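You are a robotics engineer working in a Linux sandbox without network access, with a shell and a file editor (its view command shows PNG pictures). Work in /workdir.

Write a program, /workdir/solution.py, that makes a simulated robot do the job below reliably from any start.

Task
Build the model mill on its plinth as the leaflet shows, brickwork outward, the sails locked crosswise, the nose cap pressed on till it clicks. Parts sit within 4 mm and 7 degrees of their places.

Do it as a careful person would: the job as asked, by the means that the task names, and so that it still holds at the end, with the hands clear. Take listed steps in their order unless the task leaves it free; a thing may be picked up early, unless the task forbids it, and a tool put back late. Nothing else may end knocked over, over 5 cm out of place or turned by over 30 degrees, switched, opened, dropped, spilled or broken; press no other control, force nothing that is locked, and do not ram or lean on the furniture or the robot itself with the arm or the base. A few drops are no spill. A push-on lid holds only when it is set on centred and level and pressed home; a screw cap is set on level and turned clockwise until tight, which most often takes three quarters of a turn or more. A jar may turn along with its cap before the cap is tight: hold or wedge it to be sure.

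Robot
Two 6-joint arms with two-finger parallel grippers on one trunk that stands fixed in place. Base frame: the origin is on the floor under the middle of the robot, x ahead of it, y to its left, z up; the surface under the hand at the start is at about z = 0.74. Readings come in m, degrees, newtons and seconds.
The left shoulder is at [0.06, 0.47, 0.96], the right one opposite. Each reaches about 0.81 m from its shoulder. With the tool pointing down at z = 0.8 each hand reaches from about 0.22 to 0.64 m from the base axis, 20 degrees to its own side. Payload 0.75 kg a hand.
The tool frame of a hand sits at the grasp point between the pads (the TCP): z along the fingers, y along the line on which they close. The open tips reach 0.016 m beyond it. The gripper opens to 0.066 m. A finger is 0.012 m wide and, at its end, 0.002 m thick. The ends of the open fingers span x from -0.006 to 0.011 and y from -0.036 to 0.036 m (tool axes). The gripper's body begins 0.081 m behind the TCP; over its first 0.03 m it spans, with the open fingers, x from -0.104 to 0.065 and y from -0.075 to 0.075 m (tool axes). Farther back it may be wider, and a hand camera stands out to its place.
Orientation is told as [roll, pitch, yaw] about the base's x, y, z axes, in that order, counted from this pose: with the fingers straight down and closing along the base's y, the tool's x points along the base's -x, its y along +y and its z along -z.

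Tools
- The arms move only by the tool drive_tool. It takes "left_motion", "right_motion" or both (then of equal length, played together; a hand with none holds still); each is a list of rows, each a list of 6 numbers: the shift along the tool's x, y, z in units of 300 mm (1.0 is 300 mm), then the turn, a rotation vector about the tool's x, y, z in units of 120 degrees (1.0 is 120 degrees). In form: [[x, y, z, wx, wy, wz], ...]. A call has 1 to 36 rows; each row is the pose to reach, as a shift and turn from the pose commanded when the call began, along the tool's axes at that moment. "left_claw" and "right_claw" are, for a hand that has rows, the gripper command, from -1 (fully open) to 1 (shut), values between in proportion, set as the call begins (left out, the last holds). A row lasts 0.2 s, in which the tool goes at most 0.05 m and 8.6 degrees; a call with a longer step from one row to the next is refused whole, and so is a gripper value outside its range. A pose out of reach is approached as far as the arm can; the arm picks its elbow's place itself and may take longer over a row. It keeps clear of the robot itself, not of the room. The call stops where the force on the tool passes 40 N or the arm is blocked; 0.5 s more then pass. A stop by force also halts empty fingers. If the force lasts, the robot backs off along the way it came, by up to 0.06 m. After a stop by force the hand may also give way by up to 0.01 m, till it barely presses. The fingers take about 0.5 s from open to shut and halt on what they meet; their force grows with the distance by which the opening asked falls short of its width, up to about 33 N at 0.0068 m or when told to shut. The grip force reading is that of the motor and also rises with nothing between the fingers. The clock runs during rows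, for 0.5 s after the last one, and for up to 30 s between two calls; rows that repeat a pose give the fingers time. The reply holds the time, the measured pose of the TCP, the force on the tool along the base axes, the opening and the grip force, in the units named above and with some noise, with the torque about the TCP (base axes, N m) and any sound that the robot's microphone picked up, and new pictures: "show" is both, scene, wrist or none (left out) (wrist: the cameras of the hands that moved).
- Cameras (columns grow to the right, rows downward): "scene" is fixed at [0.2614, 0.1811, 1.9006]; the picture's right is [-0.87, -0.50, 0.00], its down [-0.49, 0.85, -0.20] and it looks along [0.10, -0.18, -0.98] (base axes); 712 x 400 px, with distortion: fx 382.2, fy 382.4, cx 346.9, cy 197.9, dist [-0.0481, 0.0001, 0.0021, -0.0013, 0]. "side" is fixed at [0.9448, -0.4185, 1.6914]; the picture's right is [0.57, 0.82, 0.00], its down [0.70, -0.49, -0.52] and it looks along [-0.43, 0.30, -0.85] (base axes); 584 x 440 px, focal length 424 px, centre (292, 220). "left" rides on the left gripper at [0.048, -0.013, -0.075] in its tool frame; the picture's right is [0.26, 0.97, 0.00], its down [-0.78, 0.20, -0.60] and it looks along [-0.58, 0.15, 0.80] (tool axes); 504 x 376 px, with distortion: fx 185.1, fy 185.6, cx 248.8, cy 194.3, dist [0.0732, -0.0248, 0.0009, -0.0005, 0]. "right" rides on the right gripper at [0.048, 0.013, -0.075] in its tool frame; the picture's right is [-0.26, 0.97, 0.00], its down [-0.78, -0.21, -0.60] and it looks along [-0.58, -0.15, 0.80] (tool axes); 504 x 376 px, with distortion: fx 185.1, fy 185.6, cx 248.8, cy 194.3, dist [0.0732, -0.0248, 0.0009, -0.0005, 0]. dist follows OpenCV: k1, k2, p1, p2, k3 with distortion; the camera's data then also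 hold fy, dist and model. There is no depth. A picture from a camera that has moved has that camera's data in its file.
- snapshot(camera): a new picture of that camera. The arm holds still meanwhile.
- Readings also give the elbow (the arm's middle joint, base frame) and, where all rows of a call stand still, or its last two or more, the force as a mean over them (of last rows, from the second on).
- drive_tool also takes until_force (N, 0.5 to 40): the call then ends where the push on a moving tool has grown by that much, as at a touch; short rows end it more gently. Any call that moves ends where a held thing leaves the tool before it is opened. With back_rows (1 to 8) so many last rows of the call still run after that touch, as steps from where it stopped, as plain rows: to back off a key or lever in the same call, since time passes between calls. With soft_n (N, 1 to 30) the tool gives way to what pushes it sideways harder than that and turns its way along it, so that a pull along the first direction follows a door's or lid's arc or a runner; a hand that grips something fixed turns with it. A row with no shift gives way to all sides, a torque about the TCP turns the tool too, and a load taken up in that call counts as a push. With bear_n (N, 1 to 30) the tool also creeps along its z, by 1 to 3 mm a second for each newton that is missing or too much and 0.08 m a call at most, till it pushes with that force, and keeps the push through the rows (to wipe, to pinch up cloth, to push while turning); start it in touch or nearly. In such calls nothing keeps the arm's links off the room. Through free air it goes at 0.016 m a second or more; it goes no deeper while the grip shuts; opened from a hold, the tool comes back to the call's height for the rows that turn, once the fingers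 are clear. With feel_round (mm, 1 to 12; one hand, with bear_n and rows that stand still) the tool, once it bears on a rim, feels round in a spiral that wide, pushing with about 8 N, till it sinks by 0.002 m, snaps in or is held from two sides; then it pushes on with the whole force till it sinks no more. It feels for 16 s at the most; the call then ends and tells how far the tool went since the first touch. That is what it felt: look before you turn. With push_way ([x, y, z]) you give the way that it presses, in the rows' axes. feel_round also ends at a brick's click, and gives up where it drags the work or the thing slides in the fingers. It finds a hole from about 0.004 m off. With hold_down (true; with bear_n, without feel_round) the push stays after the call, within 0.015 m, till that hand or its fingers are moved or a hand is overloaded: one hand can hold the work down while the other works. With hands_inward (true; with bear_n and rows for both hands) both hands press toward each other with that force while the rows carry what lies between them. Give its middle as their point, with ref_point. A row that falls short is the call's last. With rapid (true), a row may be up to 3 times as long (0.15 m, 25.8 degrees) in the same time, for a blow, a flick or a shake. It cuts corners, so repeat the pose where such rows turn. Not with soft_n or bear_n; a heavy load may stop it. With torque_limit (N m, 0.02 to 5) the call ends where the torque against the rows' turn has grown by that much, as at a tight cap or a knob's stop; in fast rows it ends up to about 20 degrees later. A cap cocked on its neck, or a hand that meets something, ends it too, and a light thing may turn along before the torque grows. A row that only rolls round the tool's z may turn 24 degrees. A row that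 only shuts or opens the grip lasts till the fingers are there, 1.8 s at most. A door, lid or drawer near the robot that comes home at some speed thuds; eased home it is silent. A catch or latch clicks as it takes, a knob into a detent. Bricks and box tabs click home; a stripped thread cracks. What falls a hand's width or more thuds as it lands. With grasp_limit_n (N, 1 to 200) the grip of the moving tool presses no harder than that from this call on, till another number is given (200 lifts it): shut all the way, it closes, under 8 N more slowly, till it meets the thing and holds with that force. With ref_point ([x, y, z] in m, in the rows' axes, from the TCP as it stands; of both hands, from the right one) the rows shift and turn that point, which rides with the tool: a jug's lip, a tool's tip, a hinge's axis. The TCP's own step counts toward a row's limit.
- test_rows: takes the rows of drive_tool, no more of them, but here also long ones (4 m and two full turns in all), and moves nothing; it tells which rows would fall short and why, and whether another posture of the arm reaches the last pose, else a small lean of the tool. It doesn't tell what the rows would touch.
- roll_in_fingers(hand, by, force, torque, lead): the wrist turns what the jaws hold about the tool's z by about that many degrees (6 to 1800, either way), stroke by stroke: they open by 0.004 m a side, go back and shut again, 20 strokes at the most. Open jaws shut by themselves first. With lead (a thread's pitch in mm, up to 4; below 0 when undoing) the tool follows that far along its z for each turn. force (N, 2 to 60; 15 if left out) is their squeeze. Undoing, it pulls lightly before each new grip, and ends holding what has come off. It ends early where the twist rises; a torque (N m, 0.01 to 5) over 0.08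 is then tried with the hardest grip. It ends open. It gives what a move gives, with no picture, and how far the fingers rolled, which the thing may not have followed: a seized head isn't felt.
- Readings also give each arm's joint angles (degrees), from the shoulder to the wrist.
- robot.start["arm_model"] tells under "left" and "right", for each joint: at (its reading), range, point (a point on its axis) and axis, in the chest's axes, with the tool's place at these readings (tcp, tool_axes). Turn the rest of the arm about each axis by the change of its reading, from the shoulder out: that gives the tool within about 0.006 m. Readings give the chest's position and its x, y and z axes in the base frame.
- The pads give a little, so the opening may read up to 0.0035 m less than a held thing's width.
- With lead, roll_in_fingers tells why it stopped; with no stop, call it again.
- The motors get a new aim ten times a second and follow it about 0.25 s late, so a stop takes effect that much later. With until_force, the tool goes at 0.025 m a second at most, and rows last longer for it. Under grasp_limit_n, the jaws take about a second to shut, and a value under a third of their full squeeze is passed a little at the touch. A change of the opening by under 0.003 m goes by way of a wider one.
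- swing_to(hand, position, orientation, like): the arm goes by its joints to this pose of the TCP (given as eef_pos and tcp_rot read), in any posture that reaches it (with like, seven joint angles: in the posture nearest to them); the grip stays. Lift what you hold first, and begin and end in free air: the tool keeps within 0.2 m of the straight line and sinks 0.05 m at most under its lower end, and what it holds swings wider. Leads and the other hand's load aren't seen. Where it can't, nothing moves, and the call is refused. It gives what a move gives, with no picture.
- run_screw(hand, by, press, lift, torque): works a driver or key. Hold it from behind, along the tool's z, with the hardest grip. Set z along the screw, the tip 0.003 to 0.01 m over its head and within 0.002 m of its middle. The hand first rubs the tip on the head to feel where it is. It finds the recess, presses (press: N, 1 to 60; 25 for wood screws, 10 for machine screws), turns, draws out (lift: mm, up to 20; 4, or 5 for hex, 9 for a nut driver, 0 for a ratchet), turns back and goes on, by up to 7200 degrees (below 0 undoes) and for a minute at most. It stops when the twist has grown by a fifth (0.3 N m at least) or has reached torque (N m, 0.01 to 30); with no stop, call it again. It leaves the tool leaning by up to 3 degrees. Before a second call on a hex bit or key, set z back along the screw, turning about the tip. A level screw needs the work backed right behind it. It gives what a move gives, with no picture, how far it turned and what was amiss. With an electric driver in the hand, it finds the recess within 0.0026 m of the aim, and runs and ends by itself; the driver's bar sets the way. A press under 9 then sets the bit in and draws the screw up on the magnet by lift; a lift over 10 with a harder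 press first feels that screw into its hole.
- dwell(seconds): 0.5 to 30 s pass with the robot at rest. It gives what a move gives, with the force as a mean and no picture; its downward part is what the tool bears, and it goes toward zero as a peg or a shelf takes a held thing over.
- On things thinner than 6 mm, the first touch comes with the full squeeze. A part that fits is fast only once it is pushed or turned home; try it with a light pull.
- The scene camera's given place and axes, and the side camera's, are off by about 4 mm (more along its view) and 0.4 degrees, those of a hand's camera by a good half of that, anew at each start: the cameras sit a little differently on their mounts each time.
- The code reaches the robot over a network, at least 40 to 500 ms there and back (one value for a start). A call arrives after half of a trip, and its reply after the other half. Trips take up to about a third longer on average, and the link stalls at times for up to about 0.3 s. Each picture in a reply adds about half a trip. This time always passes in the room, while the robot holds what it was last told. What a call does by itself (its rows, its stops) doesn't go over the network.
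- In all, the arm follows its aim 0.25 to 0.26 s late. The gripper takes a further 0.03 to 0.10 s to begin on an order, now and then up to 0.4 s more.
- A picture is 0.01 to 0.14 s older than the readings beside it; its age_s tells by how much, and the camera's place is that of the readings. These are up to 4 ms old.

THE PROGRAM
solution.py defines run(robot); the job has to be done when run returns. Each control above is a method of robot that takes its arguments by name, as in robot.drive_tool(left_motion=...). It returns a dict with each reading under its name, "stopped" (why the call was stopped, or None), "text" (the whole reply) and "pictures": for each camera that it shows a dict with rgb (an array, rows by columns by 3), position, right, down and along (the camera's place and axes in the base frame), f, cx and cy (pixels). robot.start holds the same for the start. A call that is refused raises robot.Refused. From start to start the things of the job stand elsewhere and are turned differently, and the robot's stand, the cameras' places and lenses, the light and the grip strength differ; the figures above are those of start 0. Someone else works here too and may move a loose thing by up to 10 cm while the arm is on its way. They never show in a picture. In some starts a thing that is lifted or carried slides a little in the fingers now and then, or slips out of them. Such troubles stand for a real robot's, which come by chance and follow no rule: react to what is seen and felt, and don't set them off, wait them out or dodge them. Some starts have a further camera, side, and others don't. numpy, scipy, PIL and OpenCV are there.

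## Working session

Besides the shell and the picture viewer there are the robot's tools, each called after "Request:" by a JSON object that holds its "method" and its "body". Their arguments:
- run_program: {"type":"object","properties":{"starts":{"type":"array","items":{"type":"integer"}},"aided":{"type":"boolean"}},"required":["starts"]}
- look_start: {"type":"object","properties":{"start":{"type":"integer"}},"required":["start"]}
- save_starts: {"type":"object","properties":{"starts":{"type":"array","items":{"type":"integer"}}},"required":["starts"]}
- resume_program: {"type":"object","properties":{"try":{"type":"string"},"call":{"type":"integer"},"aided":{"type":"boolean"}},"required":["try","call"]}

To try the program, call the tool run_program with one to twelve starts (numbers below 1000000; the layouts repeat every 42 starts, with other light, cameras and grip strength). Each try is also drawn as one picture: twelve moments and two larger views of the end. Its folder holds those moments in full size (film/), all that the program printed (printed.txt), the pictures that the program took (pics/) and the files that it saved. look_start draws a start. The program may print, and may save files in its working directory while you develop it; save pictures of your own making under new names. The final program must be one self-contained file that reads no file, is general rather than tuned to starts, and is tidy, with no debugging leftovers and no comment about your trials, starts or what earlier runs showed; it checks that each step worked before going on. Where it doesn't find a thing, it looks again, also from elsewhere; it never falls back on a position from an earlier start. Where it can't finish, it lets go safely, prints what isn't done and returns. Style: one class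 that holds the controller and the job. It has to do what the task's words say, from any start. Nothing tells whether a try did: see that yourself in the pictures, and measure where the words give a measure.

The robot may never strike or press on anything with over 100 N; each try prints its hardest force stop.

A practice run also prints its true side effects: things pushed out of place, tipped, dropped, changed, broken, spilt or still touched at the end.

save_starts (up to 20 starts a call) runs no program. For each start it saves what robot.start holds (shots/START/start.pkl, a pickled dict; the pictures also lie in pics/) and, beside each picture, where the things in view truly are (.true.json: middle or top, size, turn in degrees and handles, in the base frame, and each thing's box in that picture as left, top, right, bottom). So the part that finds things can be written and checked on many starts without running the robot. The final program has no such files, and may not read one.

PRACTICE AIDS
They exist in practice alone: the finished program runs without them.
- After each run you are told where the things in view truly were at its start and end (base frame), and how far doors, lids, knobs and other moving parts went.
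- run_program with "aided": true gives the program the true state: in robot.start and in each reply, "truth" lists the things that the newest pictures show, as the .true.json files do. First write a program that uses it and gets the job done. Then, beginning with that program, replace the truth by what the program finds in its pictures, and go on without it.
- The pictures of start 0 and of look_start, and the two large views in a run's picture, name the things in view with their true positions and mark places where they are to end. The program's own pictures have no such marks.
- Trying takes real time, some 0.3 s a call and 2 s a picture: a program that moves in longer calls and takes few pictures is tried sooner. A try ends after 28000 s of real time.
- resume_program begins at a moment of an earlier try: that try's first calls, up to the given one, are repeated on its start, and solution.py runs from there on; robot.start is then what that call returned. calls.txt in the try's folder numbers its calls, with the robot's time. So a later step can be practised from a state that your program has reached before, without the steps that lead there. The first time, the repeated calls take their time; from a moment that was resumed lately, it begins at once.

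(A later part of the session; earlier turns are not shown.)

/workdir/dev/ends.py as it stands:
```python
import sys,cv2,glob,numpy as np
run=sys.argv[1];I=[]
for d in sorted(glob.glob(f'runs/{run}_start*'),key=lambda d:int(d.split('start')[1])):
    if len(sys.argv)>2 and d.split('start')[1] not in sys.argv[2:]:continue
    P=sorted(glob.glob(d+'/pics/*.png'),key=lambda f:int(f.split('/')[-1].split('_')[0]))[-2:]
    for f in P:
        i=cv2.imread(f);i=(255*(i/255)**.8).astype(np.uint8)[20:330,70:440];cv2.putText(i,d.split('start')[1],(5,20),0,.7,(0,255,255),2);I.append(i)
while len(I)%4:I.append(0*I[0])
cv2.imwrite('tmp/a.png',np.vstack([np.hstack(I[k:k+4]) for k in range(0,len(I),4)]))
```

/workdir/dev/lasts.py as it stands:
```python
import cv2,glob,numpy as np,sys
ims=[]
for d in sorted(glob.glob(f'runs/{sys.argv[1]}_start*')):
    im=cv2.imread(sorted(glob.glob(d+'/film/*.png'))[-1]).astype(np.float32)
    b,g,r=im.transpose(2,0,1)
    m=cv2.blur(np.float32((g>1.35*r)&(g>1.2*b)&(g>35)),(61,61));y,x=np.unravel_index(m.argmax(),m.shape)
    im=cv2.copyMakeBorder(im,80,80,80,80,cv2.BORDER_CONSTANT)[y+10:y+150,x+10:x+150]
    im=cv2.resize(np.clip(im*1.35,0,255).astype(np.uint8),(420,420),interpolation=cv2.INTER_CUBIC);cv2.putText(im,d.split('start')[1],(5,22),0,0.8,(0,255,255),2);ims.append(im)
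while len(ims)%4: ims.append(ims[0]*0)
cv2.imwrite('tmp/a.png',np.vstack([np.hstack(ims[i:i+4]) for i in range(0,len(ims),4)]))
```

Request:
{"method": "run_program", "body": {"starts": [7774,9645,3779,3780,6255,5171,2716,3423]}}

```text
start 7774: the program ran to its end; ended at 1879 s after 1086 calls; force stops 0; side effects: none; picture: runs/038_start7774/film.png
truly, at the start (base frame, m): door wall middle [0.37, 0.365, 0.782], turned -30.0 degrees; window wall middle [0.37, 0.265, 0.782], turned -30.0 degrees; window wall middle [0.37, 0.315, 0.782], turned -30.0 degrees; window wall middle [0.37, 0.415, 0.782], turned -30.0 degrees; doorstep block middle [0.394, 0.574, 0.752], turned -90.0 degrees; gallery deck middle [0.568, 0.471, 0.768], turned -165.0 degrees; gallery railing middle [0.38, -0.155, 0.768], turned 0.0 degrees; gallery railing middle [0.38, -0.2, 0.768], turned 0.0 degrees; gallery railing middle [0.38, -0.245, 0.768], turned 0.0 degrees; gallery railing middle [0.38, -0.29, 0.768], turned 0.0 degrees; wide storey middle [0.59, 0.26, 0.778], turned -90.0 degrees; medium storey middle [0.357, -0.088, 0.778], turned -176.0 degrees; narrow storey middle [0.456, 0.26, 0.778], turned 116.0 degrees; mill head middle [0.509, -0.05, 0.767], turned -90.0 degrees; mill roof middle [0.61, 0.16, 0.771], turned 0.0 degrees; mill fantail middle [0.61, 0.055, 0.775], turned -90.0 degrees
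truly, at the end (base frame, m): door wall middle [0.446, 0.096, 0.786], turned -90.0 degrees; window wall middle [0.485, 0.056, 0.786], turned 0.0 degrees; window wall middle [0.525, 0.095, 0.787], turned 90.0 degrees; window wall middle [0.485, 0.135, 0.786], turned 180.0 degrees; doorstep block middle [0.427, 0.096, 0.768], turned -90.0 degrees; gallery deck middle [0.487, 0.096, 0.826], turned 0.0 degrees; gallery railing middle [0.487, 0.155, 0.833], turned 0.0 degrees; gallery railing middle [0.546, 0.096, 0.833], turned -90.0 degrees; gallery railing middle [0.487, 0.037, 0.833], turned 180.0 degrees; gallery railing middle [0.428, 0.096, 0.833], turned -90.0 degrees; wide storey middle [0.487, 0.096, 0.852], turned 90.0 degrees; medium storey middle [0.487, 0.096, 0.889], turned -89.0 degrees; narrow storey middle [0.487, 0.096, 0.926], turned 0.0 degrees; mill head middle [0.481, 0.095, 0.952], turned -90.0 degrees; mill roof middle [0.487, 0.096, 0.976], turned 90.0 degrees; mill fantail middle [0.541, 0.096, 0.973], turned 180.0 degrees
Trying again: a pose was out of reach.
Trying again: the light sail does not go home.
The mill is built.

start 9645: the program ran to its end; ended at 2103 s after 1201 calls; force stops 0; side effects: none; picture: runs/038_start9645/film.png
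truly, at the start (base frame, m): door wall middle [0.42, 0.365, 0.782], turned -30.0 degrees; window wall middle [0.42, 0.265, 0.782], turned -30.0 degrees; window wall middle [0.42, 0.315, 0.782], turned -30.0 degrees; window wall middle [0.42, 0.415, 0.782], turned -30.0 degrees; doorstep block middle [0.415, 0.541, 0.752], turned 127.0 degrees; gallery deck middle [0.591, 0.491, 0.768], turned 91.0 degrees; gallery railing middle [0.43, -0.155, 0.768], turned 0.0 degrees; gallery railing middle [0.43, -0.2, 0.768], turned 0.0 degrees; gallery railing middle [0.43, -0.245, 0.768], turned 0.0 degrees; gallery railing middle [0.43, -0.29, 0.768], turned 0.0 degrees; wide storey middle [0.578, 0.351, 0.778], turned 104.0 degrees; medium storey middle [0.395, -0.019, 0.778], turned 8.0 degrees; narrow storey middle [0.662, 0.251, 0.778], turned -134.0 degrees; mill head middle [0.559, -0.05, 0.767], turned -90.0 degrees; mill roof middle [0.66, 0.16, 0.771], turned 0.0 degrees; mill fantail middle [0.66, 0.055, 0.775], turned -90.0 degrees
truly, at the end (base frame, m): door wall middle [0.495, 0.096, 0.786], turned -90.0 degrees; window wall middle [0.573, 0.096, 0.786], turned 91.0 degrees; window wall middle [0.534, 0.135, 0.786], turned -180.0 degrees; window wall middle [0.534, 0.057, 0.786], turned 0.0 degrees; doorstep block middle [0.476, 0.096, 0.768], turned -90.0 degrees; gallery deck middle [0.534, 0.096, 0.826], turned 91.0 degrees; gallery railing middle [0.535, 0.037, 0.833], turned 0.0 degrees; gallery railing middle [0.593, 0.097, 0.833], turned -89.0 degrees; gallery railing middle [0.476, 0.096, 0.833], turned 91.0 degrees; gallery railing middle [0.534, 0.155, 0.833], turned 1.0 degrees; wide storey middle [0.534, 0.096, 0.852], turned 91.0 degrees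; medium storey middle [0.535, 0.096, 0.889], turned 91.0 degrees; narrow storey middle [0.535, 0.097, 0.926], turned -89.0 degrees; mill head middle [0.528, 0.097, 0.952], turned -89.0 degrees; mill roof middle [0.535, 0.097, 0.976], turned 91.0 degrees; mill fantail middle [0.588, 0.098, 0.972], turned -179.0 degrees
Trying again: the door wall has swung in the fingers.
Trying again: the door wall has swung in the fingers.
Trying again: the right railing does not sit in its place.
Trying again: the mill is not seen well.
The mill is built.

start 3779: the program ran to its end; ended at 1706 s after 1077 calls; force stops 0; side effects: none; picture: runs/038_start3779/film.png
truly, at the start (base frame, m): door wall middle [0.37, 0.365, 0.782], turned -30.0 degrees; window wall middle [0.37, 0.265, 0.782], turned -30.0 degrees; window wall middle [0.37, 0.315, 0.782], turned -30.0 degrees; window wall middle [0.37, 0.415, 0.782], turned -30.0 degrees; doorstep block middle [0.495, 0.32, 0.763], turned -64.0 degrees; gallery deck middle [0.555, 0.484, 0.768], turned -34.0 degrees; gallery railing middle [0.38, -0.155, 0.768], turned 0.0 degrees; gallery railing middle [0.38, -0.2, 0.768], turned 0.0 degrees; gallery railing middle [0.38, -0.245, 0.768], turned 0.0 degrees; gallery railing middle [0.38, -0.29, 0.768], turned 0.0 degrees; wide storey middle [0.589, 0.337, 0.778], turned 54.0 degrees; medium storey middle [0.595, -0.299, 0.778], turned 84.0 degrees; narrow storey middle [0.515, 0.232, 0.778], turned 15.0 degrees; mill head middle [0.509, -0.05, 0.767], turned -90.0 degrees; mill roof middle [0.618, 0.209, 0.771], turned -156.0 degrees; mill fantail middle [0.61, 0.055, 0.775], turned -90.0 degrees
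truly, at the end (base frame, m): door wall middle [0.446, 0.095, 0.786], turned -90.0 degrees; window wall middle [0.485, 0.056, 0.786], turned 0.0 degrees; window wall middle [0.524, 0.095, 0.786], turned 90.0 degrees; window wall middle [0.485, 0.134, 0.786], turned 180.0 degrees; doorstep block middle [0.427, 0.095, 0.768], turned -90.0 degrees; gallery deck middle [0.486, 0.096, 0.826], turned 0.0 degrees; gallery railing middle [0.486, 0.155, 0.833], turned 0.0 degrees; gallery railing middle [0.545, 0.095, 0.833], turned -90.0 degrees; gallery railing middle [0.486, 0.037, 0.833], turned 0.0 degrees; gallery railing middle [0.427, 0.096, 0.833], turned -90.0 degrees; wide storey middle [0.486, 0.095, 0.852], turned 0.0 degrees; medium storey middle [0.486, 0.095, 0.889], turned 91.0 degrees; narrow storey middle [0.487, 0.095, 0.926], turned 91.0 degrees; mill head middle [0.48, 0.095, 0.952], turned -89.0 degrees; mill roof middle [0.486, 0.095, 0.976], turned -89.0 degrees; mill fantail middle [0.541, 0.096, 0.972], turned -179.0 degrees
Trying again: the nose cap does not sit in its place.
The mill is built.

start 3780: the program ran to its end; ended at 2302 s after 1322 calls; force stops 0; side effects: none; picture: runs/038_start3780/film.png
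truly, at the start (base frame, m): door wall middle [0.42, 0.265, 0.782], turned -30.0 degrees; window wall middle [0.42, 0.165, 0.782], turned -30.0 degrees; window wall middle [0.42, 0.215, 0.782], turned -30.0 degrees; window wall middle [0.42, 0.315, 0.782], turned -30.0 degrees; doorstep block middle [0.329, 0.284, 0.756], turned -169.0 degrees; gallery deck middle [0.56, 0.35, 0.768], turned 27.0 degrees; gallery railing middle [0.43, -0.255, 0.768], turned 0.0 degrees; gallery railing middle [0.43, -0.3, 0.768], turned 0.0 degrees; gallery railing middle [0.43, -0.345, 0.768], turned 0.0 degrees; gallery railing middle [0.43, -0.39, 0.768], turned 0.0 degrees; wide storey middle [0.63, 0.169, 0.778], turned 89.0 degrees; medium storey middle [0.403, -0.157, 0.778], turned 15.0 degrees; narrow storey middle [0.512, 0.171, 0.778], turned 10.0 degrees; mill head middle [0.559, -0.15, 0.767], turned -90.0 degrees; mill roof middle [0.66, 0.06, 0.771], turned 0.0 degrees; mill fantail middle [0.66, -0.045, 0.775], turned -90.0 degrees
truly, at the end (base frame, m): door wall middle [0.496, -0.005, 0.786], turned -90.0 degrees; window wall middle [0.535, 0.034, 0.786], turned 180.0 degrees; window wall middle [0.535, -0.044, 0.786], turned -1.0 degrees; window wall middle [0.574, -0.005, 0.786], turned 89.0 degrees; doorstep block middle [0.477, -0.005, 0.768], turned -90.0 degrees; gallery deck middle [0.536, -0.005, 0.826], turned 89.0 degrees; gallery railing middle [0.477, -0.004, 0.833], turned -91.0 degrees; gallery railing middle [0.535, -0.064, 0.833], turned 179.0 degrees; gallery railing middle [0.537, 0.054, 0.833], turned -1.0 degrees; gallery railing middle [0.595, -0.006, 0.833], turned -91.0 degrees; wide storey middle [0.536, -0.005, 0.852], turned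 88.0 degrees; medium storey middle [0.536, -0.006, 0.889], turned 88.0 degrees; narrow storey middle [0.536, -0.005, 0.926], turned 88.0 degrees; mill head middle [0.53, -0.005, 0.952], turned -91.0 degrees; mill roof middle [0.536, -0.005, 0.976], turned 89.0 degrees; mill fantail middle [0.59, -0.006, 0.973], turned 179.0 degrees
Trying again: the door wall has swung in the fingers.
Trying again: the left arm does not reach that far.
Trying again: the light sail does not go home.
The mill is built.

start 6255: the program ran to its end; ended at 1907 s after 1069 calls; force stops 0; side effects: none; picture: runs/038_start6255/film.png
truly, at the start (base frame, m): door wall middle [0.37, 0.315, 0.782], turned -30.0 degrees; window wall middle [0.37, 0.215, 0.782], turned -30.0 degrees; window wall middle [0.37, 0.265, 0.782], turned -30.0 degrees; window wall middle [0.37, 0.365, 0.782], turned -30.0 degrees; doorstep block middle [0.418, 0.511, 0.752], turned 14.0 degrees; gallery deck middle [0.617, 0.369, 0.768], turned -21.0 degrees; gallery railing middle [0.38, -0.205, 0.768], turned 0.0 degrees; gallery railing middle [0.38, -0.25, 0.768], turned 0.0 degrees; gallery railing middle [0.38, -0.295, 0.768], turned 0.0 degrees; gallery railing middle [0.38, -0.34, 0.768], turned 0.0 degrees; wide storey middle [0.619, 0.203, 0.778], turned -86.0 degrees; medium storey middle [0.314, -0.021, 0.778], turned 23.0 degrees; narrow storey middle [0.314, 0.074, 0.778], turned 159.0 degrees; mill head middle [0.509, -0.1, 0.767], turned -90.0 degrees; mill roof middle [0.61, 0.11, 0.771], turned 0.0 degrees; mill fantail middle [0.61, 0.005, 0.775], turned -90.0 degrees
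truly, at the end (base frame, m): door wall middle [0.446, 0.045, 0.786], turned -90.0 degrees; window wall middle [0.485, 0.084, 0.786], turned -180.0 degrees; window wall middle [0.486, 0.006, 0.786], turned 0.0 degrees; doorstep block middle [0.428, 0.045, 0.768], turned -90.0 degrees; gallery deck middle [0.486, 0.045, 0.826], turned -90.0 degrees; gallery railing middle [0.545, 0.045, 0.833], turned -90.0 degrees; gallery railing middle [0.427, 0.046, 0.833], turned -90.0 degrees; gallery railing middle [0.486, -0.014, 0.833], turned 180.0 degrees; gallery railing middle [0.486, 0.104, 0.833], turned 0.0 degrees; wide storey middle [0.486, 0.045, 0.852], turned 180.0 degrees; medium storey middle [0.485, 0.045, 0.889], turned 90.0 degrees; narrow storey middle [0.485, 0.046, 0.926], turned 0.0 degrees; mill head middle [0.478, 0.045, 0.952], turned -90.0 degrees; mill roof middle [0.485, 0.045, 0.976], turned 90.0 degrees; mill fantail middle [0.539, 0.046, 0.972], turned 0.0 degrees; thrust bead middle [0.451, 0.046, 0.957], turned -90.0 degrees
The mill is built.

start 5171: the program ran to its end; ended at 1470 s after 970 calls; force stops 0; side effects: none; picture: runs/038_start5171/film.png
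truly, at the start (base frame, m): door wall middle [0.32, 0.265, 0.782], turned -30.0 degrees; window wall middle [0.32, 0.165, 0.782], turned -30.0 degrees; window wall middle [0.32, 0.215, 0.782], turned -30.0 degrees; window wall middle [0.32, 0.315, 0.782], turned -30.0 degrees; doorstep block middle [0.377, 0.442, 0.752], turned -31.0 degrees; gallery deck middle [0.542, 0.376, 0.768], turned -48.0 degrees; gallery railing middle [0.33, -0.255, 0.768], turned 0.0 degrees; gallery railing middle [0.33, -0.3, 0.768], turned 0.0 degrees; gallery railing middle [0.33, -0.345, 0.768], turned 0.0 degrees; gallery railing middle [0.33, -0.39, 0.768], turned 0.0 degrees; wide storey middle [0.552, 0.172, 0.778], turned -132.0 degrees; medium storey middle [0.281, -0.454, 0.773], turned 118.0 degrees; narrow storey middle [0.408, 0.18, 0.778], turned -157.0 degrees; mill head middle [0.459, -0.15, 0.767], turned -90.0 degrees; mill roof middle [0.56, 0.06, 0.771], turned 0.0 degrees; mill fantail middle [0.56, -0.045, 0.775], turned -90.0 degrees
truly, at the end (base frame, m): door wall middle [0.396, -0.004, 0.786], turned -90.0 degrees; window wall middle [0.435, -0.044, 0.786], turned 0.0 degrees; window wall middle [0.435, 0.035, 0.786], turned -180.0 degrees; window wall middle [0.474, -0.004, 0.786], turned 90.0 degrees; doorstep block middle [0.377, -0.004, 0.768], turned -90.0 degrees; gallery deck middle [0.436, -0.005, 0.826], turned 180.0 degrees; gallery railing middle [0.435, 0.054, 0.833], turned -180.0 degrees; gallery railing middle [0.377, -0.005, 0.833], turned 90.0 degrees; gallery railing middle [0.435, -0.064, 0.833], turned 0.0 degrees; gallery railing middle [0.495, -0.005, 0.833], turned -90.0 degrees; wide storey middle [0.436, -0.005, 0.852],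 turned 180.0 degrees; medium storey middle [0.436, -0.005, 0.889], turned 0.0 degrees; narrow storey middle [0.436, -0.005, 0.926], turned 0.0 degrees; mill head middle [0.429, -0.005, 0.952], turned -90.0 degrees; mill roof middle [0.435, -0.004, 0.976], turned 90.0 degrees; mill fantail middle [0.489, -0.005, 0.972], turned 180.0 degrees
The mill is built.

start 2716: the program ran to its end; ended at 670 s after 320 calls; force stops 0; side effects: none; picture: runs/038_start2716/film.png
truly, at the start (base frame, m): door wall middle [0.42, 0.265, 0.782], turned -30.0 degrees; window wall middle [0.42, 0.165, 0.782], turned -30.0 degrees; window wall middle [0.42, 0.215, 0.782], turned -30.0 degrees; window wall middle [0.42, 0.315, 0.782], turned -30.0 degrees; doorstep block middle [0.459, 0.451, 0.752], turned 21.0 degrees; gallery deck middle [0.561, 0.323, 0.768], turned 155.0 degrees; gallery railing middle [0.43, -0.255, 0.768], turned 0.0 degrees; gallery railing middle [0.43, -0.3, 0.768], turned 0.0 degrees; gallery railing middle [0.43, -0.345, 0.768], turned 0.0 degrees; gallery railing middle [0.43, -0.39, 0.768], turned 0.0 degrees; wide storey middle [0.516, 0.169, 0.778], turned -69.0 degrees; medium storey middle [0.372, 0.101, 0.778], turned -103.0 degrees; narrow storey middle [0.72, 0.257, 0.767], turned 12.0 degrees; mill head middle [0.559, -0.15, 0.767], turned -90.0 degrees; mill roof middle [0.66, 0.06, 0.771], turned 0.0 degrees; mill fantail middle [0.66, -0.045, 0.775], turned -90.0 degrees
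truly, at the end (base frame, m): door wall middle [0.42, 0.265, 0.782], turned -30.0 degrees; window wall middle [0.538, 0.113, 0.754], turned -179.0 degrees; window wall middle [0.574, -0.004, 0.786], turned 90.0 degrees; window wall middle [0.42, 0.315, 0.782], turned -30.0 degrees; doorstep block middle [0.459, 0.451, 0.752], turned 21.0 degrees; gallery deck middle [0.556, 0.323, 0.768], turned 161.0 degrees; gallery railing middle [0.43, -0.255, 0.768], turned 0.0 degrees; gallery railing middle [0.43, -0.3, 0.768], turned 0.0 degrees; gallery railing middle [0.43, -0.345, 0.768], turned 0.0 degrees; gallery railing middle [0.43, -0.39, 0.768], turned 0.0 degrees; wide storey middle [0.514, 0.173, 0.778], turned -74.0 degrees; medium storey middle [0.372, 0.101, 0.778], turned -103.0 degrees; narrow storey middle [0.72, 0.257, 0.767], turned 12.0 degrees; mill head middle [0.559, -0.15, 0.767], turned -90.0 degrees; mill roof middle [0.637, 0.177, 0.77], turned 9.0 degrees; mill fantail middle [0.4, -0.134, 0.753], turned -102.0 degrees
Trying again: the back window wall left the left hand.
Trying again: no grasp was found for the right window wall.
Trying again: no grasp was found for the right window wall.
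Trying again: no grasp was found for the right window wall.
Trying again: no grasp was found for the right window wall.
Trying again: no grasp was found for the right window wall.
Trying again: no grasp was found for the right window wall.
Trying again: no grasp was found for the right window wall.
Trying again: no grasp was found for the right window wall.
Trying again: no grasp was found for the right window wall.
Trying again: no grasp was found for the right window wall.
Trying again: the fingers missed the back window wall.
Trying again: the fingers missed the back window wall.
Trying again: no grasp was found for the right window wall.
Trying again: no grasp was found for the right window wall.
Not done: the right window wall, the door wall, the left window wall, the doorstep, the deck, the back railing, the left railing, the right railing, the front railing, the wide storey, the medium storey, the narrow storey, the head, the fantail, the roof, the ring, the dark sail, the light sail, the nose cap, truing the tower.

start 3423: the program ran to its end; ended at 1826 s after 1127 calls; force stops 0; side effects: none; picture: runs/038_start3423/film.png
truly, at the start (base frame, m): door wall middle [0.37, 0.365, 0.782], turned -30.0 degrees; window wall middle [0.37, 0.265, 0.782], turned -30.0 degrees; window wall middle [0.37, 0.315, 0.782], turned -30.0 degrees; window wall middle [0.37, 0.415, 0.782], turned -30.0 degrees; doorstep block middle [0.428, 0.212, 0.763], turned 87.0 degrees; gallery deck middle [0.653, 0.4, 0.766], turned 105.0 degrees; gallery railing middle [0.38, -0.155, 0.768], turned 0.0 degrees; gallery railing middle [0.38, -0.2, 0.768], turned 0.0 degrees; gallery railing middle [0.38, -0.245, 0.768], turned 0.0 degrees; gallery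 railing middle [0.38, -0.29, 0.768], turned 0.0 degrees; wide storey middle [0.59, 0.26, 0.778], turned -90.0 degrees; medium storey middle [0.315, -0.04, 0.778], turned 11.0 degrees; narrow storey middle [0.494, 0.283, 0.778], turned 138.0 degrees; mill head middle [0.509, -0.05, 0.767], turned -90.0 degrees; mill roof middle [0.61, 0.16, 0.771], turned 0.0 degrees; mill fantail middle [0.61, 0.055, 0.775], turned -90.0 degrees
truly, at the end (base frame, m): door wall middle [0.446, 0.096, 0.786], turned -90.0 degrees; window wall middle [0.524, 0.096, 0.786], turned 90.0 degrees; window wall middle [0.485, 0.057, 0.786], turned 0.0 degrees; window wall middle [0.485, 0.135, 0.786], turned -180.0 degrees; doorstep block middle [0.427, 0.095, 0.768], turned -90.0 degrees; gallery deck middle [0.485, 0.096, 0.826], turned 0.0 degrees; gallery railing middle [0.485, 0.154, 0.833], turned 0.0 degrees; gallery railing middle [0.544, 0.095, 0.833], turned -90.0 degrees; gallery railing middle [0.484, 0.037, 0.833], turned 0.0 degrees; gallery railing middle [0.426, 0.096, 0.833], turned -90.0 degrees; wide storey middle [0.485, 0.096, 0.852], turned 180.0 degrees; medium storey middle [0.485, 0.096, 0.889], turned 0.0 degrees; narrow storey middle [0.486, 0.096, 0.926], turned -90.0 degrees; mill head middle [0.479, 0.097, 0.952], turned -90.0 degrees; mill roof middle [0.486, 0.097, 0.976], turned 89.0 degrees; mill fantail middle [0.54, 0.096, 0.972], turned 179.0 degrees
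Trying again: the right railing does not sit in its place.
Trying again: the left arm has no free way.
The mill is built.
```

```bash
cd /workdir && python3 dev/lasts.py 038 && cp tmp/a.png tmp/lasts038.png && python3 dev/ends.py 038 7774 9645 3779 3780 6255 5171 3423 && cp tmp/a.png tmp/ends038.png; cmp solution.py runs/038_start3423/solution.py && echo same; ls runs/038_start2716/pics/*.png | sed 's/.*\///' | sort -n | sed 's/.png//' | tr '\n' ' '
```

```text
same
000_left 000_right 000_scene 000_side 002_left 005_right 009_scene 010_scene 011_side 012_scene 013_side 016_left 019_left 022_left 024_left 027_left 029_left 032_left 034_left 037_left 039_left 042_left 044_left 046_left 049_left 053_right 055_right 059_right 062_right 064_right 067_right 069_right 072_right 074_right 077_right 079_right 081_right 084_right 087_right 090_right 093_right 100_right 104_right 107_right 115_right 118_right 126_left 129_left 133_left 143_left 147_left 154_left 156_left 160_left 162_left 164_left 169_left 173_left 177_right 182_right 184_right 186_right 191_right 196_left 197_right 200_right 201_left 205_left 207_right 208_left 213_left 215_left 219_right 220_left 225_left 227_left 229_left 234_left 243_scene 244_side 247_left 249_left 251_left 254_left 257_left 259_left 261_left 264_left 267_left 269_left 271_left 273_left 276_left 278_left 281_left 283_left 285_left 288_left 291_left 293_left 295_left 297_left 300_left 304_left 306_left 311_left 321_left 323_left 326_left 331_left 336_left 346_left 349_left 351_left 353_left 355_left 358_left 
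```

View /workdir/tmp/lasts038.png

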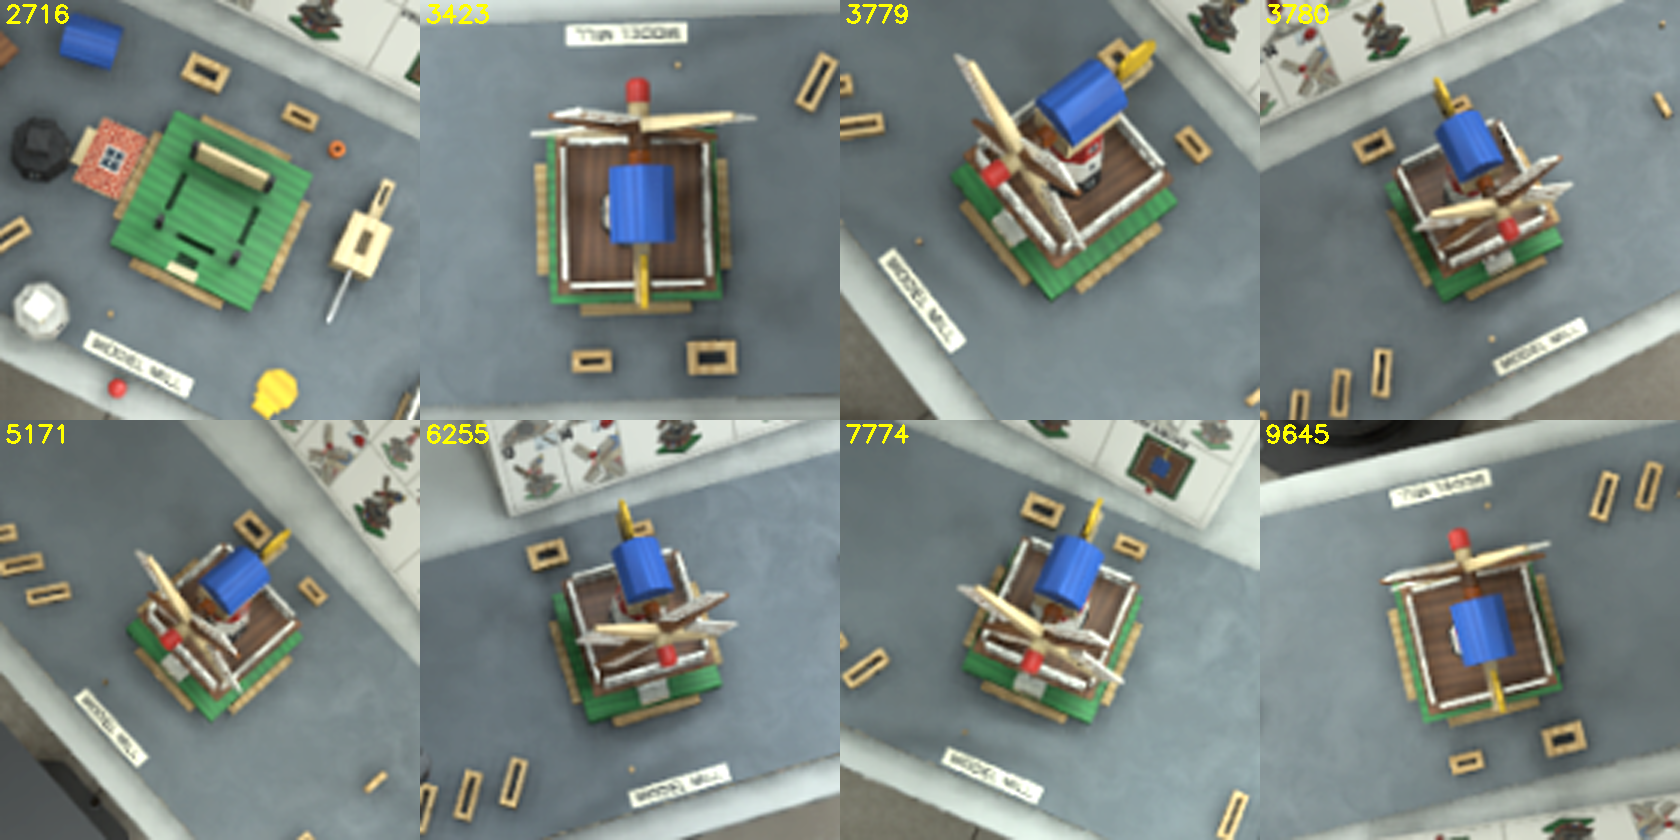

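View /workdir/tmp/ends038.png

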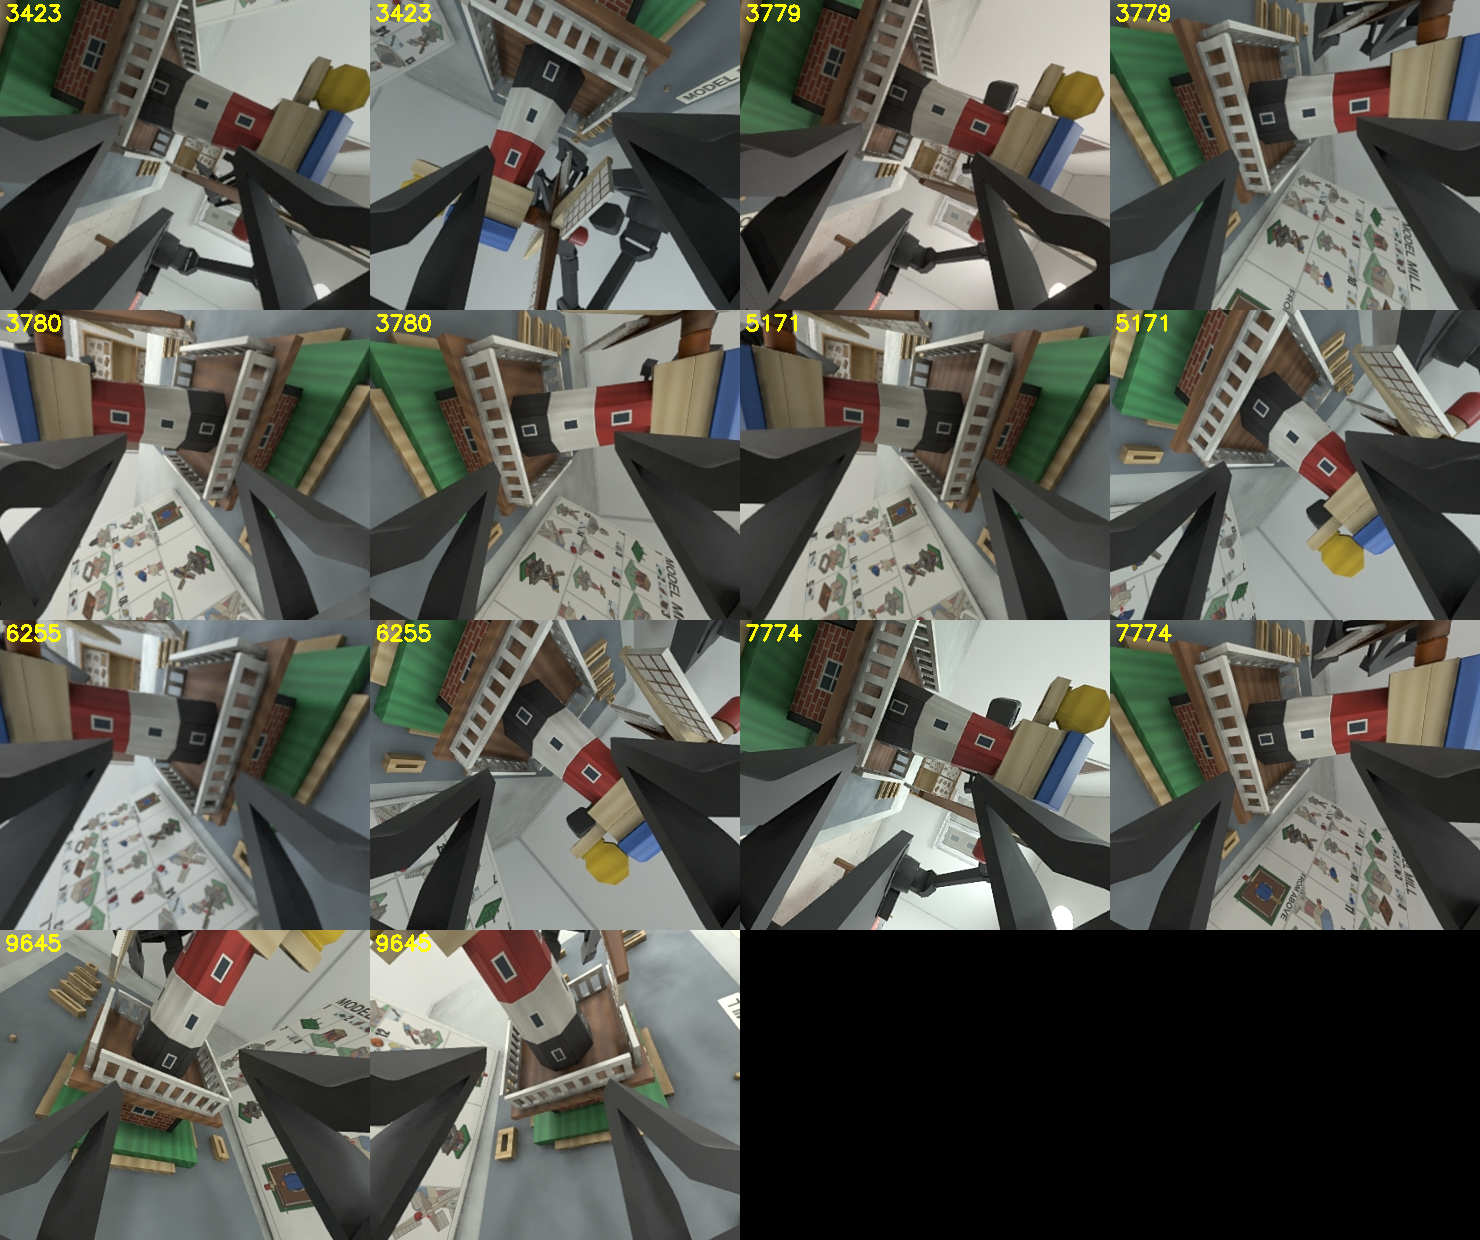

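View /workdir/runs/038_start2716/film.png

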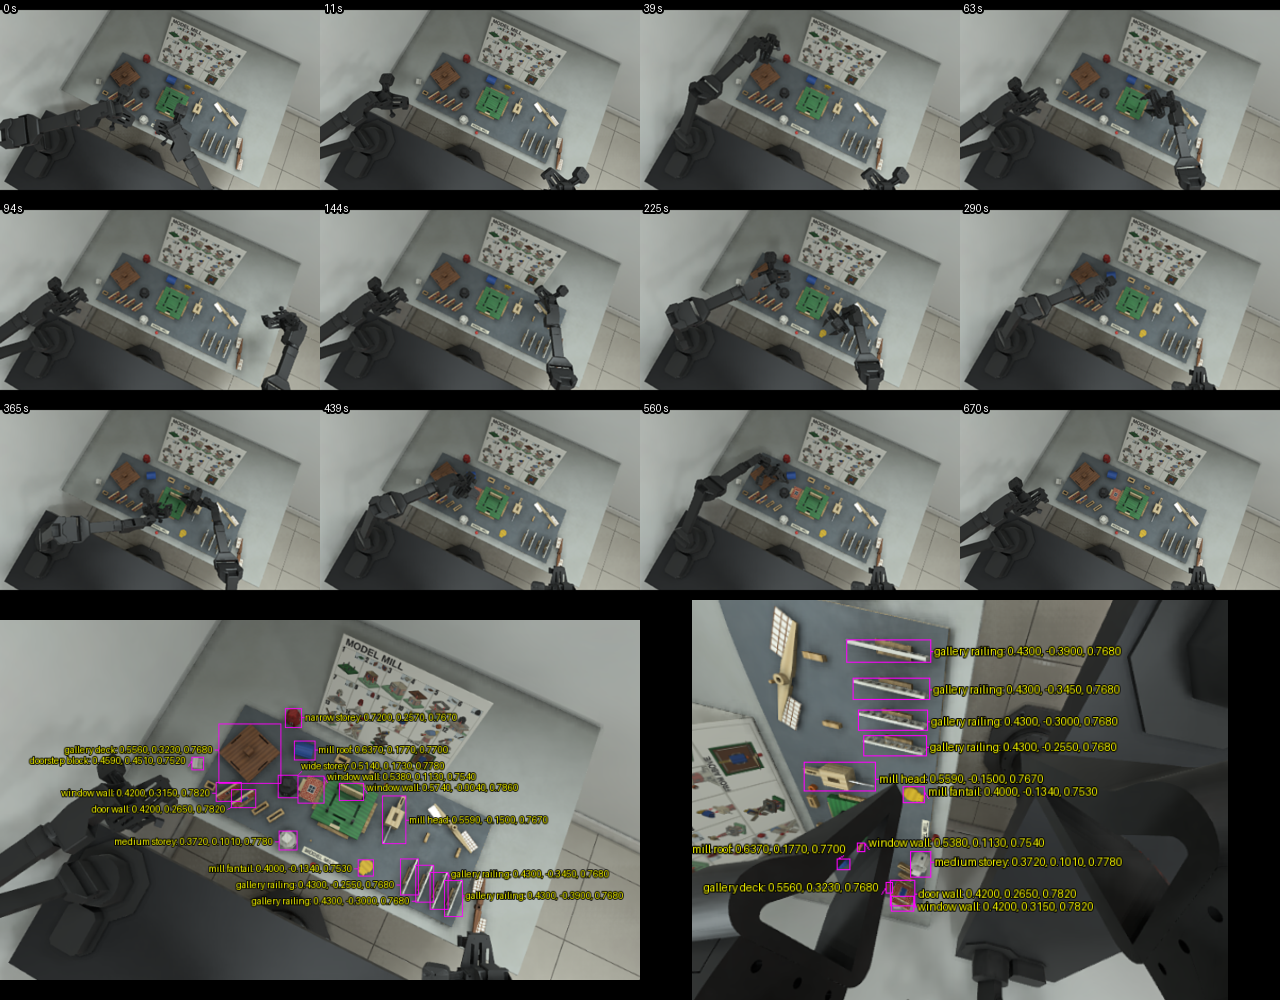

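```bash
cd /workdir && python3 - <<'E'
import cv2,glob,numpy as np,os
R=[]
for s in ('3423','9645'):
    P=sorted(glob.glob(f'runs/038_start{s}/pics/*.png'),key=lambda f:int(os.path.basename(f).split('_')[0]))[-16:-1:2]
    I=[]
    for f in P:
        i=cv2.resize((255*(cv2.imread(f)/255)**.8).astype(np.uint8),(420,313));cv2.putText(i,s+' '+os.path.basename(f)[:-4],(4,16),0,.55,(0,255,255),1);I.append(i)
    R+= [np.hstack(I[:4]),np.hstack(I[4:8])]
cv2.imwrite('tmp/b.png',np.vstack(R))
E
```

```text
(no output)
```

View /workdir/tmp/b.png

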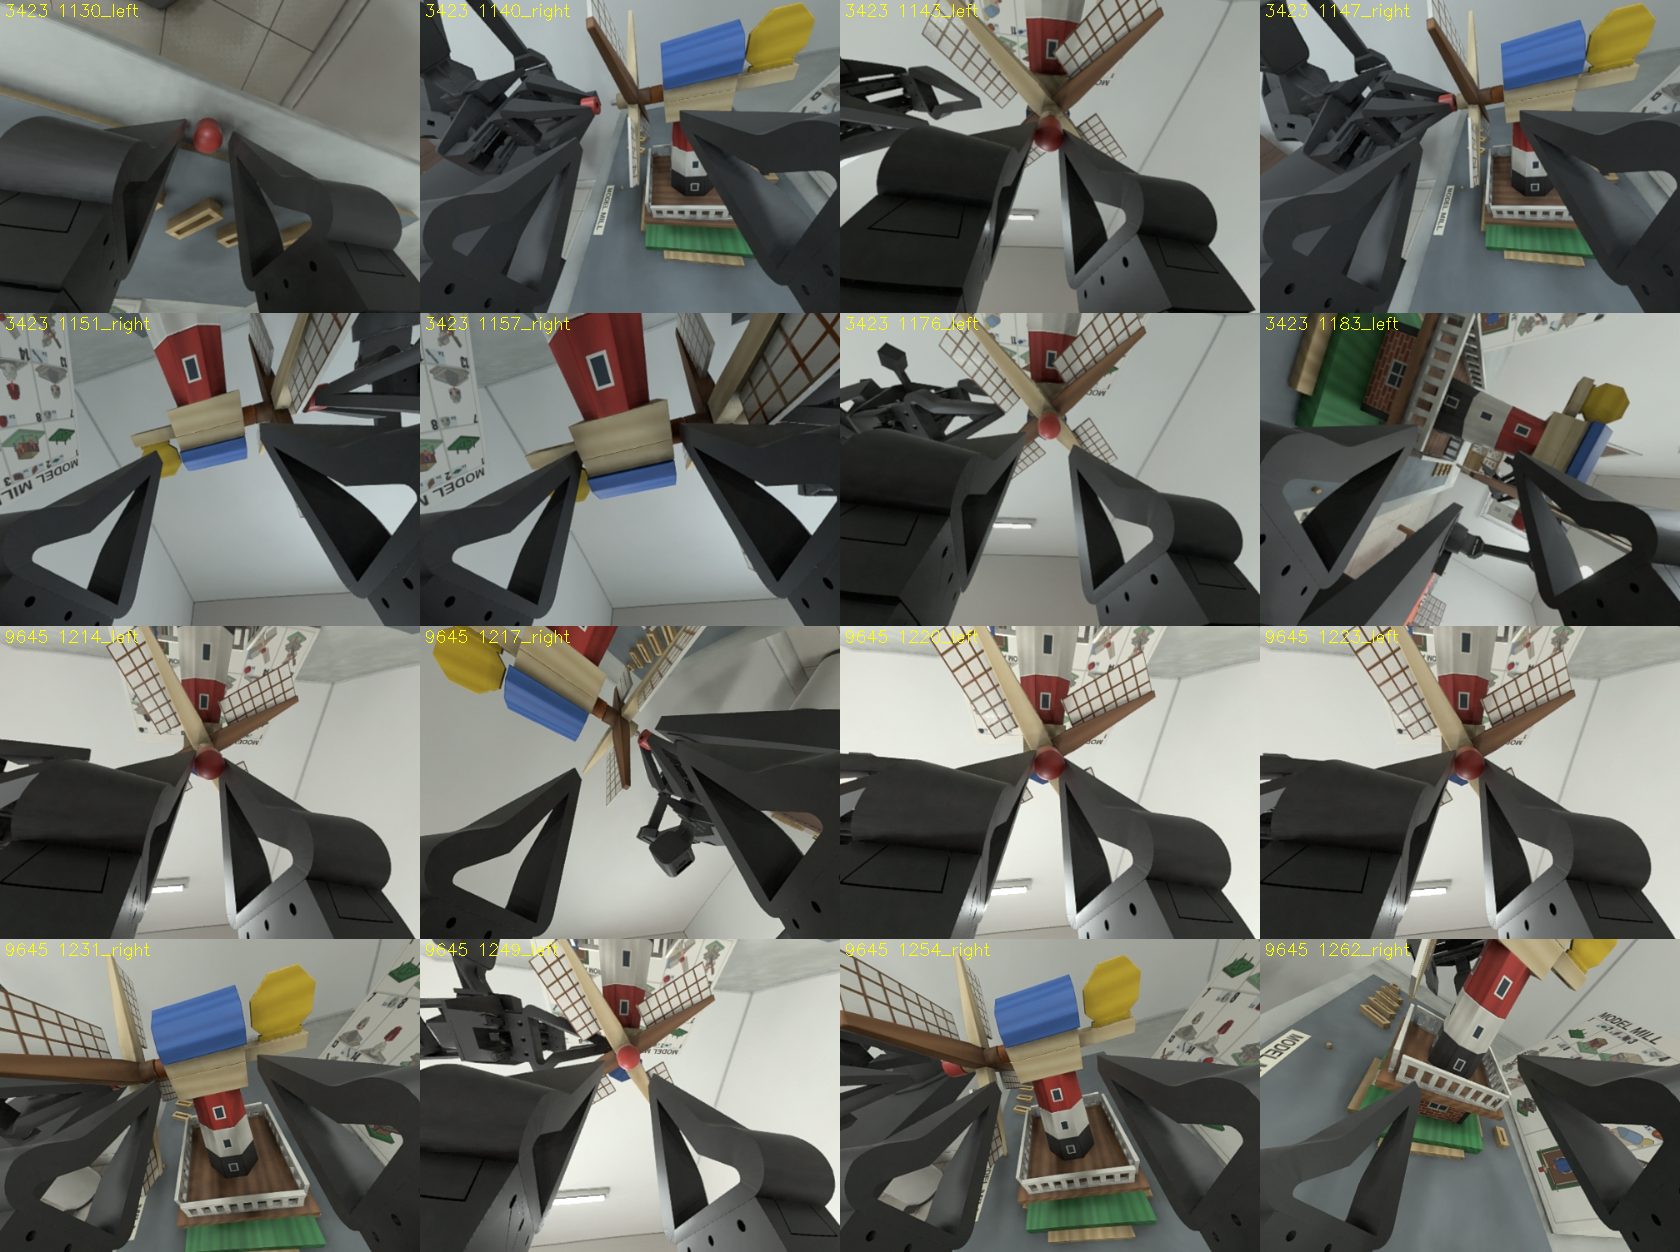

